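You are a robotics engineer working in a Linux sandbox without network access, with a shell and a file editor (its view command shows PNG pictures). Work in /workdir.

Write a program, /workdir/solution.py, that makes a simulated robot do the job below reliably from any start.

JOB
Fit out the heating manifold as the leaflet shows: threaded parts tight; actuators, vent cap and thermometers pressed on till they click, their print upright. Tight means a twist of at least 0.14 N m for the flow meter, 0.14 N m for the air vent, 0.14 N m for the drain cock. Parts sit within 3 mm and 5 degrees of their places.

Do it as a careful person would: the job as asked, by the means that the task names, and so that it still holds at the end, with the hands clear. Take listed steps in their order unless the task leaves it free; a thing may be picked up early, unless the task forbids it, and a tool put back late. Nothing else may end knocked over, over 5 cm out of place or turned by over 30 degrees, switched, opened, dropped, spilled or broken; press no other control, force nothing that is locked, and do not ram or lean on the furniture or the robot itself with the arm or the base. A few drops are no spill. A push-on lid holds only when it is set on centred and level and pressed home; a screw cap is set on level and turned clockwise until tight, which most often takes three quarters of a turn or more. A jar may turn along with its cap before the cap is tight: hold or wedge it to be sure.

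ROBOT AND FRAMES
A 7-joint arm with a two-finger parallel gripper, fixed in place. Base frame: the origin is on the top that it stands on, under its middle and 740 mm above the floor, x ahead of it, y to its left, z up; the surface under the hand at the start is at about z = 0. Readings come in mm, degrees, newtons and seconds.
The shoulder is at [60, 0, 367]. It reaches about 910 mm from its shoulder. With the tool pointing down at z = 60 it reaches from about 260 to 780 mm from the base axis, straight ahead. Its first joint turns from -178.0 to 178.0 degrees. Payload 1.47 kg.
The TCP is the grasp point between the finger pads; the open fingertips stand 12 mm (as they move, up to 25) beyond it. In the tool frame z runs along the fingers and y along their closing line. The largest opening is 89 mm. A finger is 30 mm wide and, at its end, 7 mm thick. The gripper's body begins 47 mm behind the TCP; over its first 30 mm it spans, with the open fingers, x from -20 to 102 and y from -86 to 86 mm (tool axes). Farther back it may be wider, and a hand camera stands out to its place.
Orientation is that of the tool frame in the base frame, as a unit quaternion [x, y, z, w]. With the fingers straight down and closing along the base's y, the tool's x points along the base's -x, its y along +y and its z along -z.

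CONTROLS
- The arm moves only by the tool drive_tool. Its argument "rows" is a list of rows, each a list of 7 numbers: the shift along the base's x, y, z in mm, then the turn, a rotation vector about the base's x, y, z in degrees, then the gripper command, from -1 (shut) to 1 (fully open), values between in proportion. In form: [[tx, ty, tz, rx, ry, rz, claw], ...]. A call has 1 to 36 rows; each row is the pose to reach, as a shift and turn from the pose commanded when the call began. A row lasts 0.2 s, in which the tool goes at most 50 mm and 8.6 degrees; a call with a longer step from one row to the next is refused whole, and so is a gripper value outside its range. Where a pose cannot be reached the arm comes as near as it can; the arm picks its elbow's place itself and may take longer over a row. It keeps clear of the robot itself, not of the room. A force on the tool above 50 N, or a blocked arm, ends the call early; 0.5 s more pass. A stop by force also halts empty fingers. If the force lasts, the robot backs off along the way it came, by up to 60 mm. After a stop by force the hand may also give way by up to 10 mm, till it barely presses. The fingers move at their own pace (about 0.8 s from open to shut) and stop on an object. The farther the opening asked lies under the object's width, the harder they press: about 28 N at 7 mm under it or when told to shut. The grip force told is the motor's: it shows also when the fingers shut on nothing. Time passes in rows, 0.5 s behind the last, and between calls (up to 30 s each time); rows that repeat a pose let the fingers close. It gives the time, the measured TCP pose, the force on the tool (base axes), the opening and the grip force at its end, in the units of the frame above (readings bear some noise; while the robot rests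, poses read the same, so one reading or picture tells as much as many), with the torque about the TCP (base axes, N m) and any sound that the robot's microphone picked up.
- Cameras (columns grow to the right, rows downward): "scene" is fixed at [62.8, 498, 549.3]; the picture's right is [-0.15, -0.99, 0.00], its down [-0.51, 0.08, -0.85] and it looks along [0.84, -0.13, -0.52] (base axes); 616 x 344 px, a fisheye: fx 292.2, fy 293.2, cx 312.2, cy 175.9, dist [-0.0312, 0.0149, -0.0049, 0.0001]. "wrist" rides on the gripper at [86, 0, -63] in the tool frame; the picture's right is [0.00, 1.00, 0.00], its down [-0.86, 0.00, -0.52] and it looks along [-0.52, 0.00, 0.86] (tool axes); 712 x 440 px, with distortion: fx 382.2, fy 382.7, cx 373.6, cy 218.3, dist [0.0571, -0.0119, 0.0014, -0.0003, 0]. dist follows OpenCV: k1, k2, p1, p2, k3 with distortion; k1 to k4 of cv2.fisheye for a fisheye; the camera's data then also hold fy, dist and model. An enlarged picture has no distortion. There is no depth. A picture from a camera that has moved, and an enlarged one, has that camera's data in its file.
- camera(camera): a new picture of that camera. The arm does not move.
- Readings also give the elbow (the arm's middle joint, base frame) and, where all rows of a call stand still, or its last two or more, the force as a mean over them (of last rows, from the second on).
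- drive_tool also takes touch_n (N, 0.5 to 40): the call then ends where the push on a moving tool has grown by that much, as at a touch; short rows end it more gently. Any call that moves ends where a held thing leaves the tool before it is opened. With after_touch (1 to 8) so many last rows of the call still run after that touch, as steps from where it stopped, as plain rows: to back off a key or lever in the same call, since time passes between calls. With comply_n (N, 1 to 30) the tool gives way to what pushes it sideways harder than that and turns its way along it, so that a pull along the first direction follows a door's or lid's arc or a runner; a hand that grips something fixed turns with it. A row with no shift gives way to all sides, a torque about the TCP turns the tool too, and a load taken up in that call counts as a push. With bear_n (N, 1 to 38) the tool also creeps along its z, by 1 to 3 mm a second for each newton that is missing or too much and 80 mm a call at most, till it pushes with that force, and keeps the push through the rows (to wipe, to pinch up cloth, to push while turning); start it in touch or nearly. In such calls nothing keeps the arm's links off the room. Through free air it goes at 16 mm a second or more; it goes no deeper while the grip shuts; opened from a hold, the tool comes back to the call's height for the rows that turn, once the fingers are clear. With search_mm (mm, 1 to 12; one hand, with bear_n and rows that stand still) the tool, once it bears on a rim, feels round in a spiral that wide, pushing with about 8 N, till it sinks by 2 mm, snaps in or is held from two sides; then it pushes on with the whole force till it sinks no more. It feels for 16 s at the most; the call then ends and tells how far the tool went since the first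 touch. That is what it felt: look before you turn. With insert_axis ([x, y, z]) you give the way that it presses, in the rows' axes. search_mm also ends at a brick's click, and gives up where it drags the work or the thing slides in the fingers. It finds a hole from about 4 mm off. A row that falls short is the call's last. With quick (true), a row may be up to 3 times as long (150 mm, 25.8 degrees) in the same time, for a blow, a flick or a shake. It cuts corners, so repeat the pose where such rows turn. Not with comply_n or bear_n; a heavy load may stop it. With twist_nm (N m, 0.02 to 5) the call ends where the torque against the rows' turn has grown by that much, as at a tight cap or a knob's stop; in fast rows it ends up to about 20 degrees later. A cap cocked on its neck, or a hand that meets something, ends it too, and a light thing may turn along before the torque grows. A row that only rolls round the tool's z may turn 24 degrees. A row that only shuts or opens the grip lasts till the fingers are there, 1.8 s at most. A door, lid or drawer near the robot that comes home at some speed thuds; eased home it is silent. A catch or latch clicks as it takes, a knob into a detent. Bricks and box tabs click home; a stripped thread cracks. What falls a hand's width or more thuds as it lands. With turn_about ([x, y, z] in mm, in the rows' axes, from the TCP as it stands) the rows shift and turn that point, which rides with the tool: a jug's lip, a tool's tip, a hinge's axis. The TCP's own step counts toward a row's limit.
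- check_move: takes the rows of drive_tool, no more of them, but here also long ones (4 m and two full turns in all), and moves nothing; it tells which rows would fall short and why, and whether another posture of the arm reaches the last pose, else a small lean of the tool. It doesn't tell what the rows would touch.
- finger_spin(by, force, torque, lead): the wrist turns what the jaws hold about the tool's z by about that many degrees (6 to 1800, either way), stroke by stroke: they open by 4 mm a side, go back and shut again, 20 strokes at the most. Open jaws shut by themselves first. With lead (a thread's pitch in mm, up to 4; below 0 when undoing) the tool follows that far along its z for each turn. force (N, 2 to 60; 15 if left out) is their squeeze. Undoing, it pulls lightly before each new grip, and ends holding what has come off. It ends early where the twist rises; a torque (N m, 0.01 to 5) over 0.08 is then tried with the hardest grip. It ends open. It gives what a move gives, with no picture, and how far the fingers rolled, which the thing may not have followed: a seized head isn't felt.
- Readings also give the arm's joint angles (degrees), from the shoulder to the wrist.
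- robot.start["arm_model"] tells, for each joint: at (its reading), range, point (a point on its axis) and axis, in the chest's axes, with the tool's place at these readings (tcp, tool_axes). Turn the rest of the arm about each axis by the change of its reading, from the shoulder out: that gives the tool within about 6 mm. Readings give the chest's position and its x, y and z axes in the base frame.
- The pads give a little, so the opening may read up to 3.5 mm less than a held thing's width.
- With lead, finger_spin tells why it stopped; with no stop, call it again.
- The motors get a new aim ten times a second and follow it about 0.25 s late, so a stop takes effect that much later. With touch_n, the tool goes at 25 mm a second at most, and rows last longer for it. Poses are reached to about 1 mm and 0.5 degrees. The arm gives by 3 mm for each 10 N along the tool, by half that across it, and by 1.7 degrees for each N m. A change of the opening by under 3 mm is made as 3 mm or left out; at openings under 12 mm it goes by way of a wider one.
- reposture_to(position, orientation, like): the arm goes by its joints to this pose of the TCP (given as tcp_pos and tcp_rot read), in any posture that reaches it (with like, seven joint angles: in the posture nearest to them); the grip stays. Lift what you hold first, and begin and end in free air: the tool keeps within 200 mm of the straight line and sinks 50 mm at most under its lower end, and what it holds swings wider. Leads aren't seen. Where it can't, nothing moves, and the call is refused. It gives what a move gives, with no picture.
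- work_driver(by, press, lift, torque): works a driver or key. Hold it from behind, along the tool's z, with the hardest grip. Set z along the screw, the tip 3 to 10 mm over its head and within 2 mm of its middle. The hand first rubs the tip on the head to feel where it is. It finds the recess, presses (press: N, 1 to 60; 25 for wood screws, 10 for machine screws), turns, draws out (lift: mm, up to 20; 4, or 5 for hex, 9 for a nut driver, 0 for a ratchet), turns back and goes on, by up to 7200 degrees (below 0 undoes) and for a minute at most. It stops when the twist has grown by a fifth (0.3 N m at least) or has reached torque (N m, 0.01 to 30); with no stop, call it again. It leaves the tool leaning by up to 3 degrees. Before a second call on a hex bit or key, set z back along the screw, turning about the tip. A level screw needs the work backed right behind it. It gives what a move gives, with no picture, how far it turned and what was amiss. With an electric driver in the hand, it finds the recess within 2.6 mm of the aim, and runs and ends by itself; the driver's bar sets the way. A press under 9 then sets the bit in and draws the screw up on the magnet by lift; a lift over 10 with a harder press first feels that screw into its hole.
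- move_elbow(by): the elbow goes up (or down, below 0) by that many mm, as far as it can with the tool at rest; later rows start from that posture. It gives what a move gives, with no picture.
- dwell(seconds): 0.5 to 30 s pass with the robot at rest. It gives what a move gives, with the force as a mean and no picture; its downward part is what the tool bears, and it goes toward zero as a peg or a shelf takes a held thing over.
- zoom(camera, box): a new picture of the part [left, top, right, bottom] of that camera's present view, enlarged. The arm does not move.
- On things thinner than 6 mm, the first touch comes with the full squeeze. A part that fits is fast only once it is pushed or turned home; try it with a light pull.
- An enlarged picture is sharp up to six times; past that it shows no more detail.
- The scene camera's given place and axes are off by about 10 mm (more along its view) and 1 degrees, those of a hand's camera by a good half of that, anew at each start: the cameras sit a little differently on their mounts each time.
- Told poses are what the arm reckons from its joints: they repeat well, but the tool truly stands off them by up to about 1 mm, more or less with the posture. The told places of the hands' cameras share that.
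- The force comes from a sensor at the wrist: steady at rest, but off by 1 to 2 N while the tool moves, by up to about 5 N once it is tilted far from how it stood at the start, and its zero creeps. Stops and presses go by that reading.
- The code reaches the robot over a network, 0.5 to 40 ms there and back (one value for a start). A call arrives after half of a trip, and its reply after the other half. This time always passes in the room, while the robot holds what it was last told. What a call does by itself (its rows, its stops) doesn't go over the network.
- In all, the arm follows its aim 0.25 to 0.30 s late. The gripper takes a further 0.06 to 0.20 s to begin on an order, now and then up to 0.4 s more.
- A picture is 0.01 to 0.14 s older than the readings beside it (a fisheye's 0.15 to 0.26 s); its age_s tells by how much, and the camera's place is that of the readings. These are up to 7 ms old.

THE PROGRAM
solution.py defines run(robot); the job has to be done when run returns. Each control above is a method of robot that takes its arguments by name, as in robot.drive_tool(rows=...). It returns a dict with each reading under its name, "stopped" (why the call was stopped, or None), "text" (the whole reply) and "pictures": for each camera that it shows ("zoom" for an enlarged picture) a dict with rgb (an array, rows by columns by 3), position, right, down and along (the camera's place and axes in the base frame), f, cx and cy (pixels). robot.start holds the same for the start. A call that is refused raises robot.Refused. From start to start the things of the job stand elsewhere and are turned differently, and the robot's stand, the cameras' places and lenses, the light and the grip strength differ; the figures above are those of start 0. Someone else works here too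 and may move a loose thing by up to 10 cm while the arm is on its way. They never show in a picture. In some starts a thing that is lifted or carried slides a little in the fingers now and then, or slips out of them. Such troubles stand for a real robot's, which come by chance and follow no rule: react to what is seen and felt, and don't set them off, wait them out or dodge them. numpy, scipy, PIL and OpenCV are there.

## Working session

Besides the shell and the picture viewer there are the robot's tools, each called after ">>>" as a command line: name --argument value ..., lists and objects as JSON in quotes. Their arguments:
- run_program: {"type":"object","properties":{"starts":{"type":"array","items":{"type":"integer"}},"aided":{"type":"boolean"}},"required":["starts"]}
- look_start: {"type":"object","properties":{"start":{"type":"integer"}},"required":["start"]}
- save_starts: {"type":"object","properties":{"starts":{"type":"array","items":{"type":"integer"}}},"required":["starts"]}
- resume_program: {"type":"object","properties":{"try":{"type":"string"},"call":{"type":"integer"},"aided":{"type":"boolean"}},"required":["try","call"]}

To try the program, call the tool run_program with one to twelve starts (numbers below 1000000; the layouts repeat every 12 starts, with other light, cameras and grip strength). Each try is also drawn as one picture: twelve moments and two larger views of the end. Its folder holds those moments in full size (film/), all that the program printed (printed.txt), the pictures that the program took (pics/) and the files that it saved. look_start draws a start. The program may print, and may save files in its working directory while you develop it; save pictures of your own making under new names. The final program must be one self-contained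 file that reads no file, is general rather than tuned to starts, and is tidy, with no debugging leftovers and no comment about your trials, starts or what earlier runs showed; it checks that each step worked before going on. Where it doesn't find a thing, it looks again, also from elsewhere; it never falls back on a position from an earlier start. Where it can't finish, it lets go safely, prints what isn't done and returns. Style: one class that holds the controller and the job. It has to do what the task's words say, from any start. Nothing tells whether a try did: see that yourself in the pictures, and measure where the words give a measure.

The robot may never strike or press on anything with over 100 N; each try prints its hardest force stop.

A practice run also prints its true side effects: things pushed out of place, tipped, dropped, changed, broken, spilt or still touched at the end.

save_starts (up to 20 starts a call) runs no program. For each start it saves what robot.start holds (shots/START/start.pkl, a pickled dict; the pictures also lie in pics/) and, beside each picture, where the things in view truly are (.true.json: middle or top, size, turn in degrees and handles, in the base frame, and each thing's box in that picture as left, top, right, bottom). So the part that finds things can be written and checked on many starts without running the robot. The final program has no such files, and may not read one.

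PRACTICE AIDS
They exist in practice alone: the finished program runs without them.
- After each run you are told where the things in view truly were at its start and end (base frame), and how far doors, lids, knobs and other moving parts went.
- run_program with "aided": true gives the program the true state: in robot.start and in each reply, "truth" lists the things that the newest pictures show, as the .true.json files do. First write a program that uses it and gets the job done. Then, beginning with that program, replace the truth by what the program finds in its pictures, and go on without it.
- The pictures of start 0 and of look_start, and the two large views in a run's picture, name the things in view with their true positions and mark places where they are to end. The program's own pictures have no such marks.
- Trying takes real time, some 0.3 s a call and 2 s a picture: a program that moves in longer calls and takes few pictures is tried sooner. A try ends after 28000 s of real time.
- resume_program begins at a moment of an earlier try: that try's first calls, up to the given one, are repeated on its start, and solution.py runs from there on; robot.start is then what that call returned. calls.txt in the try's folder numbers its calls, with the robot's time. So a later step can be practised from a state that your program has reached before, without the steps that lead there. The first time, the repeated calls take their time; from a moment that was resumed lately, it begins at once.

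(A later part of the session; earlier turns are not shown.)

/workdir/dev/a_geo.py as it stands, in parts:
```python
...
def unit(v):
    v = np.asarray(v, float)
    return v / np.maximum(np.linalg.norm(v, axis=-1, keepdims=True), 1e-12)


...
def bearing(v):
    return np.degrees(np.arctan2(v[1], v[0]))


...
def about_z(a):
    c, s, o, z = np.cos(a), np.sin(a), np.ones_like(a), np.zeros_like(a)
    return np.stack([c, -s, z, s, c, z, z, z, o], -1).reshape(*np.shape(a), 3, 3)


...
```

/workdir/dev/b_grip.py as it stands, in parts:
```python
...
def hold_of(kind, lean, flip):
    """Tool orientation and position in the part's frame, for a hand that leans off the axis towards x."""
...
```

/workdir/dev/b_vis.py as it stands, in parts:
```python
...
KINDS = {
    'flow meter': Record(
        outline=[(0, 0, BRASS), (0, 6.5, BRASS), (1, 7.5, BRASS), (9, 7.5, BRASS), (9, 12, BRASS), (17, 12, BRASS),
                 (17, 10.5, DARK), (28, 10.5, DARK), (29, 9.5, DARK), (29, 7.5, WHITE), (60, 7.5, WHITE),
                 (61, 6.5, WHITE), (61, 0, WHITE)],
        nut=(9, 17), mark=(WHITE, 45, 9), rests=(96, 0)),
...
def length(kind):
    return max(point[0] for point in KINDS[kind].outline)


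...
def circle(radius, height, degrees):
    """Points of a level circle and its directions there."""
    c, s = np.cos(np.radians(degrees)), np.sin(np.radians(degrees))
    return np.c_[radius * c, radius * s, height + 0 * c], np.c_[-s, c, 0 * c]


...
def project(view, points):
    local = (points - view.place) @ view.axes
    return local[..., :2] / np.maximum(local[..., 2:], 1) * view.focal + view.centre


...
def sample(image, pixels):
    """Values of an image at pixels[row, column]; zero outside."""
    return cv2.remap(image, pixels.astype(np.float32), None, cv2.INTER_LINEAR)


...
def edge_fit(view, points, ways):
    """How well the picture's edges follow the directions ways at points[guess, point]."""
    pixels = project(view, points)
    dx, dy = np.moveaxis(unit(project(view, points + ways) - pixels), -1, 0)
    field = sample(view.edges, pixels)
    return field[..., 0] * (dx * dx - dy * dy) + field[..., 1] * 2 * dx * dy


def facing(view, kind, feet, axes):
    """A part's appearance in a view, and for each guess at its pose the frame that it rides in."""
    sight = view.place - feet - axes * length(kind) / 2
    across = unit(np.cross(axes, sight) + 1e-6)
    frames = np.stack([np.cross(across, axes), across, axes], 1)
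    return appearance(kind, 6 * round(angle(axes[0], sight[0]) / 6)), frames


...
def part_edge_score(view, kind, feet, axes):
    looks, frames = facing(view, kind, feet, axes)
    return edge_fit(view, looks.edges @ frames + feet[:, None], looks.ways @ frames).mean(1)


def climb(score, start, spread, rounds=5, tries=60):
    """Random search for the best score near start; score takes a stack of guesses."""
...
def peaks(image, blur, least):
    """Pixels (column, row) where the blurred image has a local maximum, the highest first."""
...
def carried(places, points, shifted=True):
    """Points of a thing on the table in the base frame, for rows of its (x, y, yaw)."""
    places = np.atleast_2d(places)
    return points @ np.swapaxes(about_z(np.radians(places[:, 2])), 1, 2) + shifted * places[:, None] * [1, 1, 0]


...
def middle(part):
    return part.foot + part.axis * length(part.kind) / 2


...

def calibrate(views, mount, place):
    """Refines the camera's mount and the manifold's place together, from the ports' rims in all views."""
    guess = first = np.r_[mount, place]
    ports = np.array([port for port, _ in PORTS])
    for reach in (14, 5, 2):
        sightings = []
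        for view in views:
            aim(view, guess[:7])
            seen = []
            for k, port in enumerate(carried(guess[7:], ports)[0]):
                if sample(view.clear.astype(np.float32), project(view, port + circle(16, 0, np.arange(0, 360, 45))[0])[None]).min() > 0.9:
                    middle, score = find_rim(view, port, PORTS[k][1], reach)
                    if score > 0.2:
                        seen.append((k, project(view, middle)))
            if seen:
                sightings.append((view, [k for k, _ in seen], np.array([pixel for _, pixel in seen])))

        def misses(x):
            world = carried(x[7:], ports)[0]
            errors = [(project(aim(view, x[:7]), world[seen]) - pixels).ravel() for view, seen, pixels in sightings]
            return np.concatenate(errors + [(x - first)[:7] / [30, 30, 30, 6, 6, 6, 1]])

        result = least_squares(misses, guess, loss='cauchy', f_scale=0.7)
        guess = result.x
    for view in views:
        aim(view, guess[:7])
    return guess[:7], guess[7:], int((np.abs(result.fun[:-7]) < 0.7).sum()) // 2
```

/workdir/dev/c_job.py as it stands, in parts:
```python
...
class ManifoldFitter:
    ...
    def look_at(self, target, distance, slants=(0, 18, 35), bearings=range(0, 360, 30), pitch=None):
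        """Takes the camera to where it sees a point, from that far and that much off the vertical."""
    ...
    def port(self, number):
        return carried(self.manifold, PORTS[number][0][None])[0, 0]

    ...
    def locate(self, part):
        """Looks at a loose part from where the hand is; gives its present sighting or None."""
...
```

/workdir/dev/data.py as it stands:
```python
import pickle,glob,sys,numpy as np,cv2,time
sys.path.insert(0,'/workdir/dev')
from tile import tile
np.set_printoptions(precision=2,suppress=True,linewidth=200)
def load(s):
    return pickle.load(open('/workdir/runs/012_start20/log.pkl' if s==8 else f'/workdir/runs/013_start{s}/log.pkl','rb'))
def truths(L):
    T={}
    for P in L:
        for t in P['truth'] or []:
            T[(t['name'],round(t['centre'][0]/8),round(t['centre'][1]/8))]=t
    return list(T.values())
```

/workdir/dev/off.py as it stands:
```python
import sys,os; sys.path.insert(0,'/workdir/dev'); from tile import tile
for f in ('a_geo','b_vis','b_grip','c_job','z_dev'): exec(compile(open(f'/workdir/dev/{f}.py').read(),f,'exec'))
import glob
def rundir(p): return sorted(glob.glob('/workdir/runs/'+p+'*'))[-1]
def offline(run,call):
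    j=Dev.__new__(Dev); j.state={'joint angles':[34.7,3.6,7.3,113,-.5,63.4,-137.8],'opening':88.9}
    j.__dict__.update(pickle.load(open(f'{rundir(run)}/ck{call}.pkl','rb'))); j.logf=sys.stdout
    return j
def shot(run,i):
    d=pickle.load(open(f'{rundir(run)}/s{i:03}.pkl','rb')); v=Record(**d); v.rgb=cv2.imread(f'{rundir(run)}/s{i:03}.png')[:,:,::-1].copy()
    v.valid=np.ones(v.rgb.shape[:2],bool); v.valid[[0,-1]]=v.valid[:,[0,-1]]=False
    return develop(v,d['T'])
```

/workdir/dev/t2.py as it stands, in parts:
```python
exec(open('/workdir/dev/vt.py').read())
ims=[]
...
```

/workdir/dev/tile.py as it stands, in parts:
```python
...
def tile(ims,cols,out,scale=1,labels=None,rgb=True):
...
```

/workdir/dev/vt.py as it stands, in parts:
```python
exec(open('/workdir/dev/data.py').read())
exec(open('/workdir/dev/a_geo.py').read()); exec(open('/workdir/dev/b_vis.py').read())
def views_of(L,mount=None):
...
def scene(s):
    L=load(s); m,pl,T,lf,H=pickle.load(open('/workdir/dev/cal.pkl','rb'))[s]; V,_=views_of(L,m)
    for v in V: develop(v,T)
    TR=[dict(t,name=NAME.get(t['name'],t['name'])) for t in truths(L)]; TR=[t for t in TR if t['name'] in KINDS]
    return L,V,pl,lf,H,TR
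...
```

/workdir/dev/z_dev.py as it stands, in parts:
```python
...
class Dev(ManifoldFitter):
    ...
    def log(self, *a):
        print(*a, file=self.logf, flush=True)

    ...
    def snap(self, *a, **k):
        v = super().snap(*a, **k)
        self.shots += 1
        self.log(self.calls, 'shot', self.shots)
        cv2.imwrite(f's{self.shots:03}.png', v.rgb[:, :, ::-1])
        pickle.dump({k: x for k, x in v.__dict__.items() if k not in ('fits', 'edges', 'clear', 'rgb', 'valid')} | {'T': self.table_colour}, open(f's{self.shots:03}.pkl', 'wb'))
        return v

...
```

View /workdir/v/a.png

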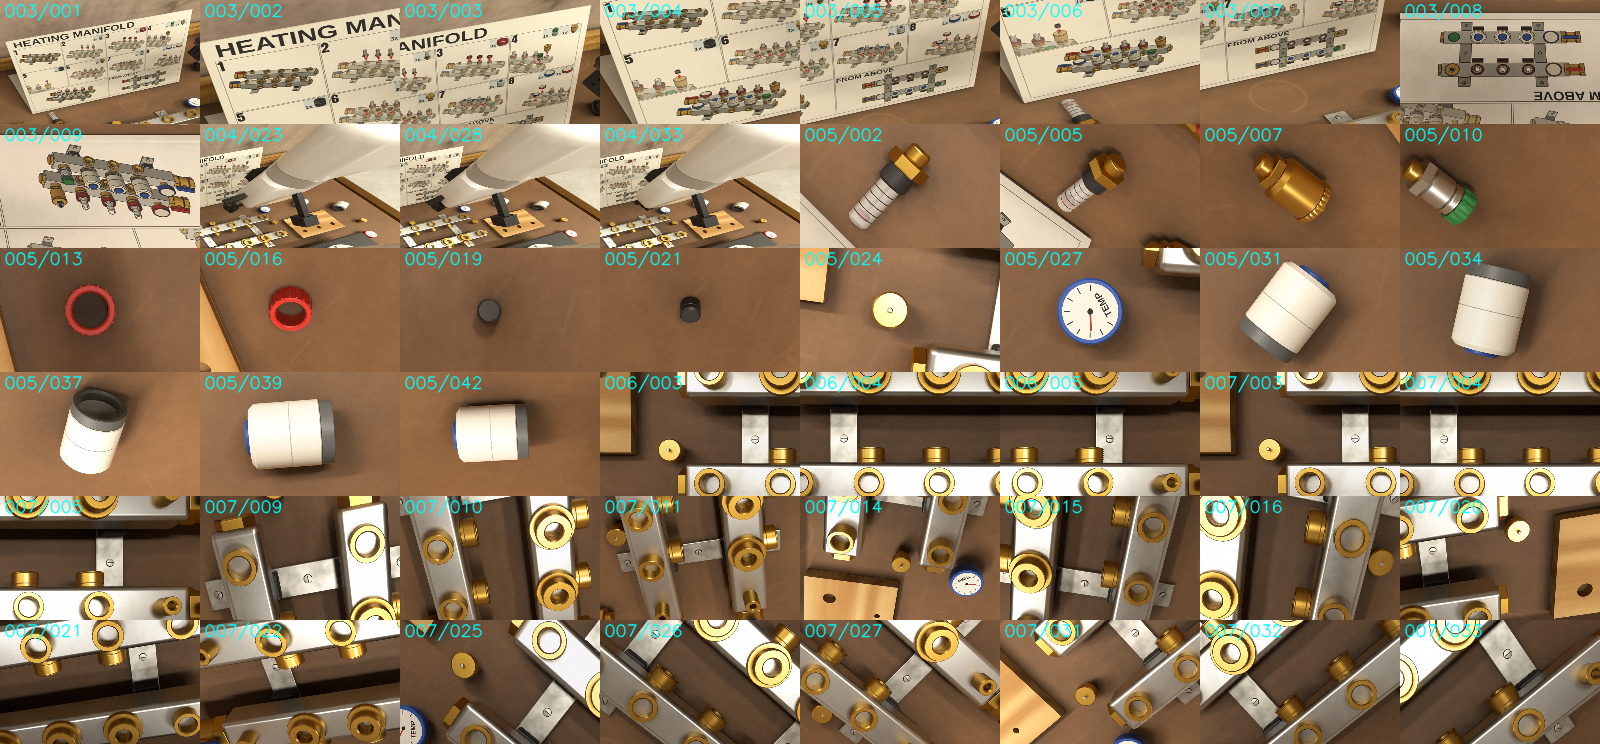

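```bash
cd /workdir && cat >> dev/b_vis.py <<'E'


def dial_marks():
    """Points on a dial's ticks and letters and on the blank between them, with the print upright along y."""
    strokes = [(-7.8, -7.4, -4.4, -7.4), (-6.1, -7.4, -6.1, -10.9), (-3.4, -7.3, -3.4, -10.9), (0.4, -7.3, 0.4, -10.9),
               (3.5, -7.3, 3.5, -10.9), (5.2, -7.3, 5.2, -10.9), (0.8, -7.4, 2, -10.7), (3.1, -7.4, 2, -10.7),
               (5.6, -7.4, 7.2, -7.4), (5.6, -9.2, 7.2, -9.2)] + [(-3, y, -0.8, y) for y in (-7.4, -9, -10.7)]
    letters = np.vstack([np.linspace((a, b, 0), (c, d, 0), 4) for a, b, c, d in strokes])
    ticks = np.vstack([circle(r, 0, np.arange(-30, 211, 30))[0] for r in np.linspace(12.8, 15.6, 8)])
    blank = np.vstack([circle(r, 0, np.r_[-15:200:30, 225:316:10])[0] for r in (13.5, 15)])
    return np.vstack([letters, ticks]), blank


def read_dial(view, centre):
    """The bearing in which a level dial's print points up, and how clearly the view shows it."""
    scale = view.focal[0] / np.linalg.norm(view.place - centre)
    grey = view.rgb[..., 0].astype(np.float32)
    paper = cv2.morphologyEx(grey, cv2.MORPH_CLOSE, np.ones((int(1.6 * scale) | 1,) * 2))
    ink = np.tanh((paper - grey) / (paper + 20) / 0.12) * (paper > 70) * view.clear
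    marks, blank = dial_marks()

    def score(guesses, blur):
        image = cv2.GaussianBlur(ink.astype(np.float32), (0, 0), blur * scale)
        dark, light = (sample(image, project(view, centre + guesses[:, None, :3] + points @ about_z(np.radians(-guesses[:, 3]))))
                       for points in (marks, blank))
        return dark.mean(1) - light.mean(1)

    guesses = np.mgrid[-2.5:2.6:0.5, -2.5:2.6:0.5, 0:1, 0:360:2].reshape(4, -1).T
    guess = guesses[score(guesses, 0.35).argmax()]
    guess, clarity = climb(lambda rows: score(rows, 0.15), guess, (0.4, 0.4, 0.8, 1.5), 6, 300)
    return guess[3] + 90, clarity
E
cat > dev/t.py <<'E'
exec(open('/workdir/dev/off.py').read())
for run,i,c in [('021',k,(314,320,z)) for k,z in ((40,114.5),(41,100.5),(44,91.5),(45,91.5))]+[('022',50,(314,320,87)),('021',39,(109,-228,29)),('023',77,(357,20,29))]:
    v=shot(run,i); t=time.time()
    a,s=read_dial(v,np.array(c,float)); print(run,i,round((a-90+180)%360-180,1),round(s,2),round(time.time()-t,2))
# in-hand fit
def fit_in_hand(view, kind, foot, axis):
    rot=view.tool_rot; pivot=view.tool_pos+rot[:,2]*15
    scale=view.focal[0]/110
    def poses(g):
        R=Rotation.from_rotvec(g[:,3:4]*rot[:,1],degrees=True).as_matrix()
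        return pivot+R@(foot-pivot)+g[:,:3]@rot.T, R@axis
    sharp=view.edges
    best=np.zeros(4)
    for blur,spread,tries in ((0.8,(3,.3,4,7),1500),(0.3,(1,.3,1.2,2.5),300),(0.12,(.3,.15,.4,1),200)):
        view.edges=cv2.GaussianBlur(sharp,(0,0),blur*scale)
        best,s=climb(lambda g: part_edge_score(view,kind,*poses(g)),best,spread,3,tries)
    view.edges=sharp
    f,a=poses(best[None])
    return f[0],a[0],best,s,part_edge_score(view,kind,foot[None],axis[None])[0]
ims=[]
for run,i,kind,lean,pos,true in (('021',28,'valve insert',0,None,(218,200,99)),('022',57,'valve insert',0,None,(218,262,99)),('021',34,'actuator',65,(14.5,0,44.8),(218,200,124)),('023',67,'actuator',45,(11.3,0,49.3),(218,259,121)),('023',72,'air vent',75,(15.9,0,50.3),(313,82,121)),('023',77,'vent cap',0,None,(316,80,143)),('021',40,'red thermometer',0,None,(315,321,100)),('019',25,'lock ring',0,None,None)):
    v=shot(run,i); h=hold_of(kind,lean,0)
    if pos: h.pos=np.array(pos)
    F=v.tool_rot@h.rot.T; foot=v.tool_pos-F@h.pos; t=time.time()
    f,a,b,s,s0=fit_in_hand(v,kind,foot,F[:,2])
    print(kind,'fit',b,round(s,2),round(s0,2),'nominal',foot+F[:,2]*length(kind)/2,'fit',f+a*length(kind)/2,'true',true,round(time.time()-t,1))
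    im=v.rgb.copy(); looks,fr=facing(v,kind,f[None],a[None])
    for p in project(v,(looks.edges@fr+f)[0]): cv2.circle(im,tuple(int(x) for x in p),1,(0,255,0),-1)
    c=project(v,f+a*length(kind)/2).astype(int); x0=np.clip(c[0]-160,0,392); y0=np.clip(c[1]-160,0,120)
    ims.append(im[y0:y0+320,x0:x0+320])
tile(ims,4,'/workdir/v/a.png',1)
E
python3 dev/t.py
```

```text
021 40 -108.6 0.58 0.29
021 41 -108.6 0.56 0.15
021 44 -109.7 0.45 0.16
021 45 -109.3 0.63 0.16
022 50 -109.5 0.66 0.15
021 39 -154.3 0.88 0.16
023 77 -147.0 0.87 0.16
valve insert fit [ 1.   0.2 -3.2  0.3] 0.36 0.09 nominal [217.7 200.7  98.4] fit [217.8 199.6 101.6] true (218, 200, 99) 0.1
valve insert fit [ 0.2 -0.  -1.4 -2.4] 0.35 0.08 nominal [217.8 260.5  98.5] fit [217.8 260.2 100. ] true (218, 262, 99) 0.1
actuator fit [-0.2 -0.1 -1.2  0.2] 0.42 0.11 nominal [217.5 199.9 124.5] fit [216.7 200.6 125.2] true (218, 200, 124) 0.1
actuator fit [ 0.7 -0.1 -2.8  0.5] 0.31 0.16 nominal [218.  259.  121.8] fit [219.3 261.3 123.3] true (218, 259, 121) 0.1
air vent fit [-1.7  1.7  2.9  0.2] 0.23 0.1 nominal [313.9  80.  121.6] fit [312.2  83.2 122.4] true (313, 82, 121) 0.1
vent cap fit [-1.3  0.  -1.3 -2.5] 0.29 -0.03 nominal [315.   79.6 142. ] fit [313.4  79.2 143.3] true (316, 80, 143) 0.0
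red thermometer fit [-1.8 -0.  -1.3  1.1] 0.34 0.04 nominal [314.7 320.4  99.7] fit [313.9 319.1 101. ] true (315, 321, 100) 0.1
lock ring fit [ 3.1 -0.5 -3.5 -3.2] 0.29 0.24 nominal [314.  140.3 136.2] fit [316.7 140.7 139.6] true None 0.1
```

View /workdir/v/a.png

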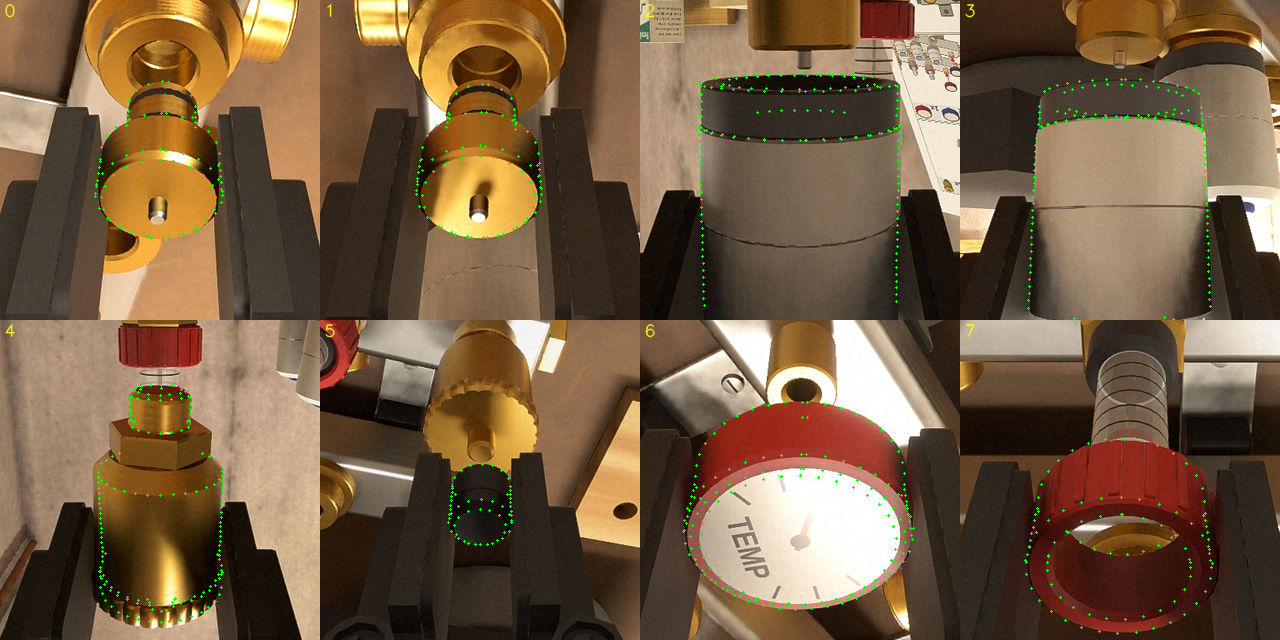

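```bash
cd /workdir && cat > dev/prof.py <<'E'
exec(open('/workdir/dev/off.py').read())
def acc(views,kind,H):
    hs=np.arange(-3,H+3,.1); rs=np.arange(1,22,.1)
    out=[]
    for v,foot in views:
        b=bearing(v.place-foot)
        ang=b+np.arange(-100,101,8)
        P,W=circle(1,0,ang)
        A=np.zeros((len(hs),len(rs)))
        for i,h in enumerate(hs):
            pts=foot+rs[:,None,None]*P+Z*h
            A[i]=edge_fit(v,pts,W).mean(1)
        out.append(A)
    A=np.clip(np.mean(out,0)/0.55,0,1)
    im=np.repeat((A[::-1]*255).astype(np.uint8)[...,None],3,2).copy()
    def px(h,r): return (int((r-1)*10),int((H+3-h)*10))
    o=KINDS[kind].outline
    for a,b in zip(o,o[1:]): cv2.line(im,px(*a[:2]),px(*b[:2]),(0,255,0),1)
    pk=peaks(A,2,0.4)[:12]
    print(kind,sorted([(round(float(hs[int(y)]),1),round(float(rs[int(x)]),1),round(float(A[int(y),int(x)]),2)) for x,y in pk]))
    return np.pad(im,((0,700-len(im)),(0,4),(0,0)))
def side(v,foot,kind,H):
    d=unit((v.place-foot)*[1,1,0]); ex=np.cross(Z,d)
    gx=np.arange(-22,22,.1); gz=np.arange(H+3,-3,-.1)
    im=sample(v.rgb,project(v,foot+gx[None,:,None]*ex+gz[:,None,None]*Z)).copy()
    o=KINDS[kind].outline
    for s in (1,-1):
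        for a,b in zip(o,o[1:]): cv2.line(im,(int(220+s*a[1]*10),int((H+3-a[0])*10)),(int(220+s*b[1]*10),int((H+3-b[0])*10)),(0,255,0),1)
    for h in range(0,int(H)+1,5): cv2.putText(im,str(h),(0,int((H+3-h)*10)+4),0,.4,(0,255,255)); im[int((H+3-h)*10),20:34]=(0,255,255)
    print(kind,'cam height',(v.place-foot)[2],'dist',np.linalg.norm((v.place-foot)[:2]))
    return np.pad(im,((0,700-len(im)),(0,0),(0,0)))
E
cat dev/prof.py - > dev/t.py <<'E'
j=offline('023',349)
P=lambda k,z: j.port(k)*[1,1,0]+Z*z
tile([side(shot('023',74),P(0,64.5),'air vent',63),side(shot('021',38),P(7,69),'actuator',53),side(shot('023',72),P(1,59.5),'flow meter',61)],3,'/workdir/v/a.png',1)
tile([acc([(shot('022',i),P(8,57)) for i in (63,65)]+[(shot('023',67),P(8,57))],'valve insert',29)[:360],
 acc([(shot('022',i),P(4,58)) for i in (48,50)],'red thermometer',29)[:360],
 acc([(shot('023',i),P(1,76.5)) for i in (72,75,77,80)]+[(shot('019',27),P(1,76.5))],'lock ring',14)[:360],
 acc([(shot('023',80),P(0,114)),(shot('023',79),P(0,116))],'vent cap',14)[:360]],4,'/workdir/v/b.png',1.4)
E
python3 dev/t.py
```

```text
air vent cam height -3.0508242597556148 dist 147.08391390758567
actuator cam height 9.532261819984399 dist 153.0740068592513
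flow meter cam height 12.450561724518977 dist 158.786690081798
valve insert [(0.3, 18.9, 0.66), (5.6, 18.6, 1.0), (5.7, 14.3, 0.7), (8.1, 15.2, 0.67), (9.1, 19.8, 0.76), (12.6, 11.6, 0.64), (14.0, 12.9, 0.71), (15.5, 10.0, 0.64), (15.9, 14.1, 1.0), (17.6, 14.3, 0.8), (26.4, 1.0, 0.54), (29.6, 1.0, 0.64)]
red thermometer [(-2.7, 19.5, 0.66), (-1.2, 19.9, 0.61), (17.6, 18.9, 0.92), (19.8, 20.1, 0.87), (22.7, 12.2, 0.67), (24.2, 15.3, 0.5), (25.3, 16.0, 0.47), (25.8, 14.8, 0.5), (29.5, 17.8, 0.86), (30.0, 16.0, 1.0), (31.1, 19.0, 1.0), (31.9, 17.2, 0.99)]
lock ring [(-0.4, 13.2, 0.78), (-0.4, 15.3, 0.56), (1.1, 14.2, 0.79), (3.0, 15.1, 0.62), (12.6, 9.1, 0.9), (14.8, 13.9, 0.83), (14.9, 10.6, 1.0), (15.2, 8.1, 1.0), (15.9, 5.9, 0.7), (16.3, 14.6, 0.76), (16.9, 9.5, 0.81), (16.9, 11.5, 1.0)]
vent cap [(-1.4, 15.3, 0.43), (-0.8, 17.6, 0.76), (1.9, 7.3, 1.0), (2.4, 16.4, 0.91), (7.0, 17.6, 0.54), (7.8, 16.0, 0.42), (10.8, 7.5, 0.7), (14.3, 7.5, 0.79), (16.5, 6.0, 1.0)]
```

View /workdir/v/a.png

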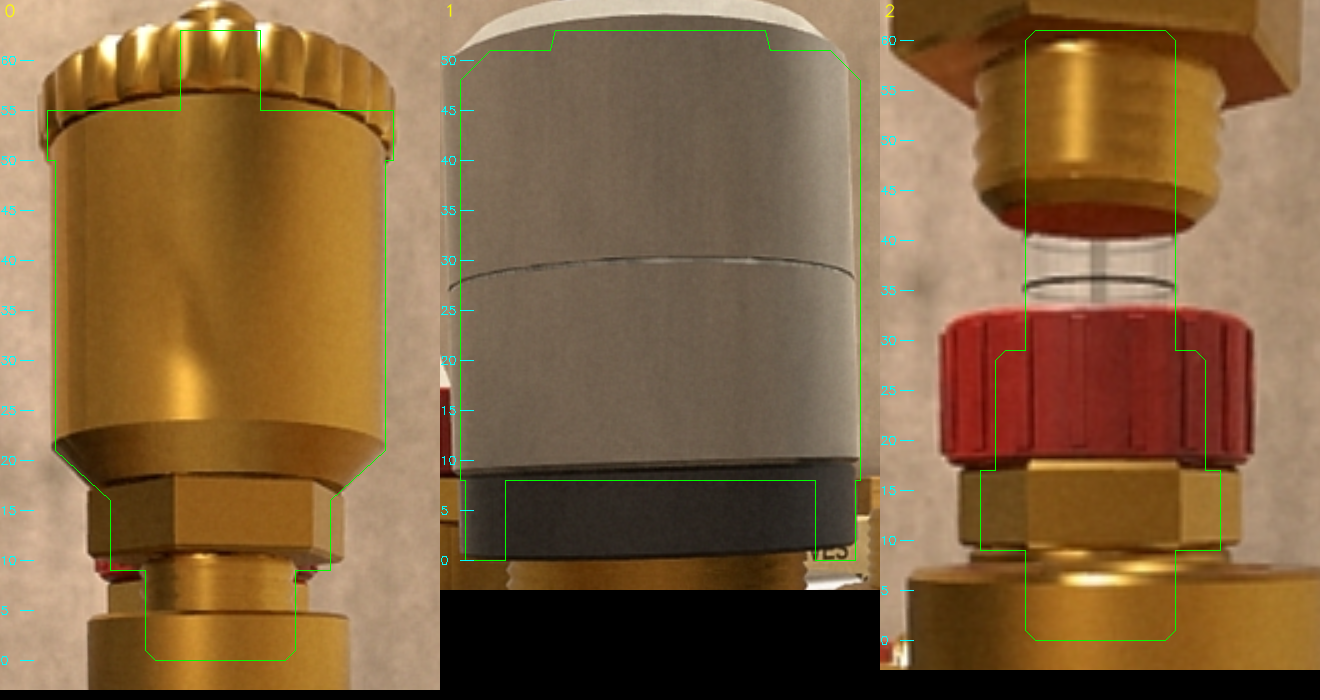

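View /workdir/v/b.png

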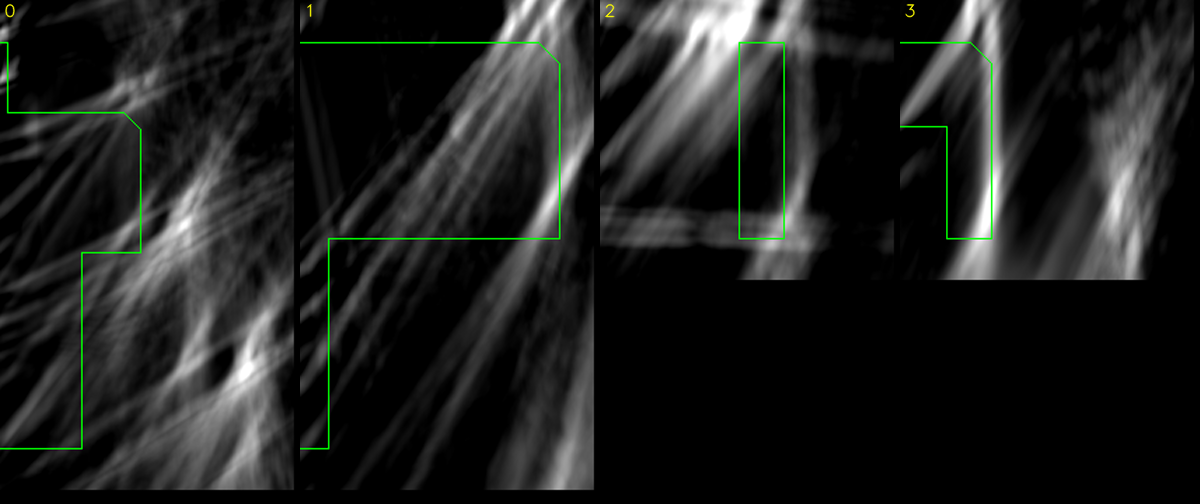

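```bash
cd /workdir && cat > dev/e4.py <<'E'
def run(robot):
    j=Dev(robot,('015_start11',29))
    for kind,near in (('lock ring',(177,496,0)),('vent cap',(59,514,0)),('valve insert',(178,-273,0)),('blue thermometer',(357,20,0))):
        p=min((p for p in j.loose if p.kind==kind), key=lambda p: np.linalg.norm(p.foot-near))
        j.look_at(middle(p),170,(0,10)); p=j.locate(p) or p
        v=j.look_at(middle(p),170,(76,72,66,60),range(0,360,15))
        j.snap(middle(p),45); j.log(kind,p.foot,v is not None)
E
./m e4
```

```text
(no output)
```

>>> resume_program --try "015_start11" --call 29 --aided true

```text
start 11: the program ran to its end; ended at 97 s after 36 calls; force stops 0; side effects: none; picture: runs/024_start11/film.png
truly, at the start (base frame, mm): lock ring middle [177.0, 496.0, 7.0], turned 39.0 degrees; valve insert middle [349.0, 241.0, 15.0], turned 70.0 degrees; lock ring middle [231.0, 699.0, 7.0], turned -74.0 degrees; valve insert middle [280.0, 31.0, 15.0], turned 87.0 degrees; lock ring middle [132.0, 430.0, 7.0], turned 149.0 degrees; valve insert middle [178.0, -273.0, 15.0], turned -117.0 degrees; flow meter middle [31.0, 377.0, 11.0], turned 8.0 degrees; valve actuator middle [499.0, -115.0, 20.0], turned 79.0 degrees; flow meter middle [416.0, 366.0, 11.0], turned 3.0 degrees; valve actuator middle [278.0, -263.0, 20.0], turned 116.0 degrees; flow meter middle [96.0, 678.0, 11.0], turned -42.0 degrees; valve actuator middle [348.0, -137.0, 20.0], turned -63.0 degrees; red thermometer middle [109.0, -228.0, 15.0], turned -154.0 degrees; blue thermometer middle [357.0, 20.0, 15.0], turned -147.0 degrees; air vent middle [420.0, 473.0, 17.0], turned 1.0 degrees; vent cap middle [59.0, 514.0, 7.0], turned -28.0 degrees
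truly, at the end (base frame, mm): lock ring middle [177.0, 496.0, 7.0], turned 39.0 degrees; valve insert middle [349.0, 241.0, 15.0], turned 70.0 degrees; lock ring middle [231.0, 699.0, 7.0], turned -74.0 degrees; valve insert middle [280.0, 31.0, 15.0], turned 87.0 degrees; lock ring middle [132.0, 430.0, 7.0], turned 149.0 degrees; valve insert middle [178.0, -273.0, 15.0], turned -117.0 degrees; flow meter middle [31.0, 377.0, 11.0], turned 8.0 degrees; valve actuator middle [499.0, -115.0, 20.0], turned 79.0 degrees; flow meter middle [416.0, 366.0, 11.0], turned 3.0 degrees; valve actuator middle [278.0, -263.0, 20.0], turned 116.0 degrees; flow meter middle [96.0, 678.0, 11.0], turned -42.0 degrees; valve actuator middle [348.0, -137.0, 20.0], turned -63.0 degrees; red thermometer middle [109.0, -228.0, 15.0], turned -154.0 degrees; blue thermometer middle [357.0, 20.0, 15.0], turned -147.0 degrees; air vent middle [420.0, 473.0, 17.0], turned 1.0 degrees; vent cap middle [59.0, 514.0, 7.0], turned -28.0 degrees
```

```bash
cd /workdir && cat dev/prof.py - > dev/t.py <<'E'
import re
L=open(rundir('024')+'/log.txt').read().split('\n'); ims=[]
for a,b in zip(L,L[1:]):
    m=re.match(r'([a-z ]+) \[(.*)\] (\w+)',b)
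    if m and m[1] in KINDS:
        foot=np.array(m[2].split(),float); print(b)
        ims.append(side(shot('024',int(a.split()[-1])),foot,m[1],30)[:360])
tile(ims,2,'/workdir/v/a.png',1.4)
E
python3 dev/t.py
```

```text
lock ring [176.2 494.9   0. ] True
lock ring cam height 48.20578674539054 dist 164.21887474227967
vent cap [ 60.  512.4   0. ] True
vent cap cam height 46.98115722199242 dist 164.71216537265872
valve insert [ 178.  -272.2    0. ] True
valve insert cam height 55.30255640239089 dist 164.6042368045058
blue thermometer [357.2  20.    0. ] True
blue thermometer cam height 55.09809084000892 dist 164.80411159202197
```

View /workdir/v/a.png

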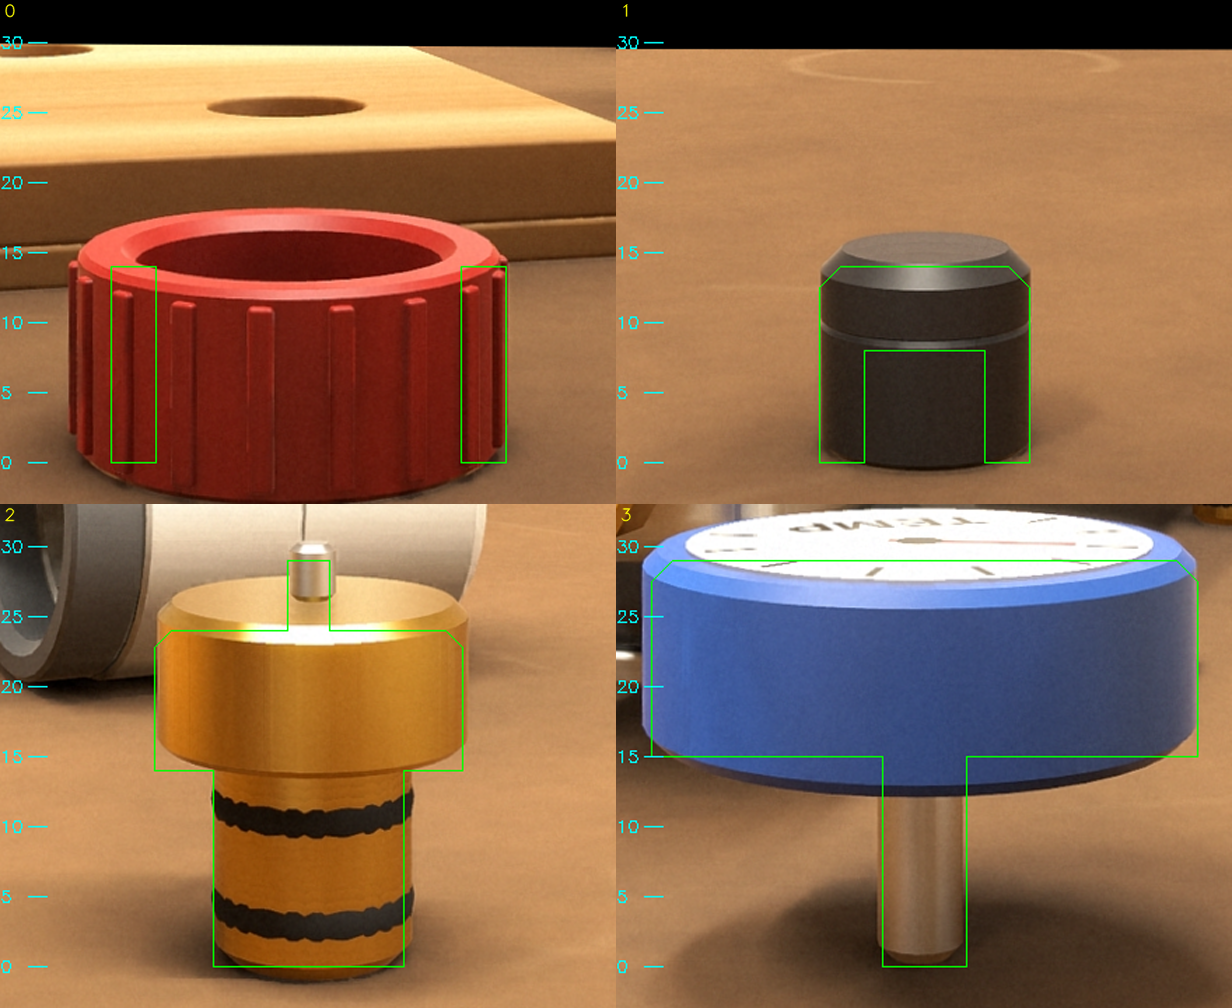

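```bash
cd /workdir && cat > dev/t.py <<'E'
src=open('/workdir/dev/b_vis.py').read()
exec(open('/workdir/dev/off.py').read()); exec(open('/workdir/dev/vt.py').read())
s2=src[src.index('def calibrate'):src.index('def dial_marks')].replace('def calibrate','def cal2').replace('np.r_[mount, place]','np.r_[mount, place,0,0,0]')
s2=s2.replace('carried(guess[7:], ports)[0]','carried(guess[7:10], ports+Z*guess[10:][K][:,None])[0]').replace('carried(x[7:], ports)[0]','carried(x[7:10], ports+Z*x[10:][K][:,None])[0]')
K=np.array([0,0,0,0,2,0,1,1,1,2]); exec(s2)
j=offline('015',29)
V=[shot('015',i) for i in range(1,13)]
print(cal2(V,j.mount,j.manifold))
for s in range(12):
    L,V,pl,lf,H,TR=scene(s); m=pickle.load(open('/workdir/dev/cal.pkl','rb'))[s][0]
    a,b,n=cal2(V,m,pl); print(s,a-m,b[3:],n)
E
python3 dev/t.py
```

```text
(array([ 87.57,   3.24, -58.09, -25.3 , -24.27,  87.42,  -0.41]), array([265.83, 199.96,   0.05,  -3.62,  -3.93,  -4.09]), 79)
0 [ 0.19  0.63  2.42 -0.02 -0.13  0.05  0.04] [-2.7  -2.01 -2.08] 38
1 [-0.25  0.38  0.86  0.02 -0.05  0.01 -0.1 ] [-0.44 -0.7  -0.33] 50
2 [ 0.41 -0.31  1.59 -0.13 -0.03  0.03  0.13] [-1.34 -1.6  -1.86] 44
3 [-0.55  0.23 -0.75  0.09  0.03 -0.03 -0.21] [1.44 1.29 0.86] 56
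4 [ 0.48 -0.11  2.34 -0.15 -0.08  0.04  0.08] [-2.03 -1.72 -1.9 ] 44
5 [ 0.81 -0.21  0.82 -0.08 -0.01  0.04  0.49] [-2.59 -1.93 -2.8 ] 50
6 [-0.21 -0.28  0.47 -0.03  0.03 -0.01 -0.12] [ 0.16  0.12 -0.44] 53
7 [-0.41 -0.75  1.52 -0.11  0.04 -0.02 -0.29] [-0.22  0.27 -0.73] 40
8 [-0.08 -0.09  0.72 -0.04 -0.   -0.   -0.11] [ 0.14 -0.06 -0.35] 50
9 [-0.36 -0.34  1.59 -0.06  0.02  0.03 -0.07] [-1.23 -1.04 -1.41] 48
10 [-0.27 -0.18  0.78 -0.03  0.02  0.01 -0.05] [-0.45 -0.54 -0.7 ] 55
11 [-0.03 -0.44  2.36 -0.14 -0.01  0.03 -0.02] [-1.61 -1.8  -1.88] 48
```

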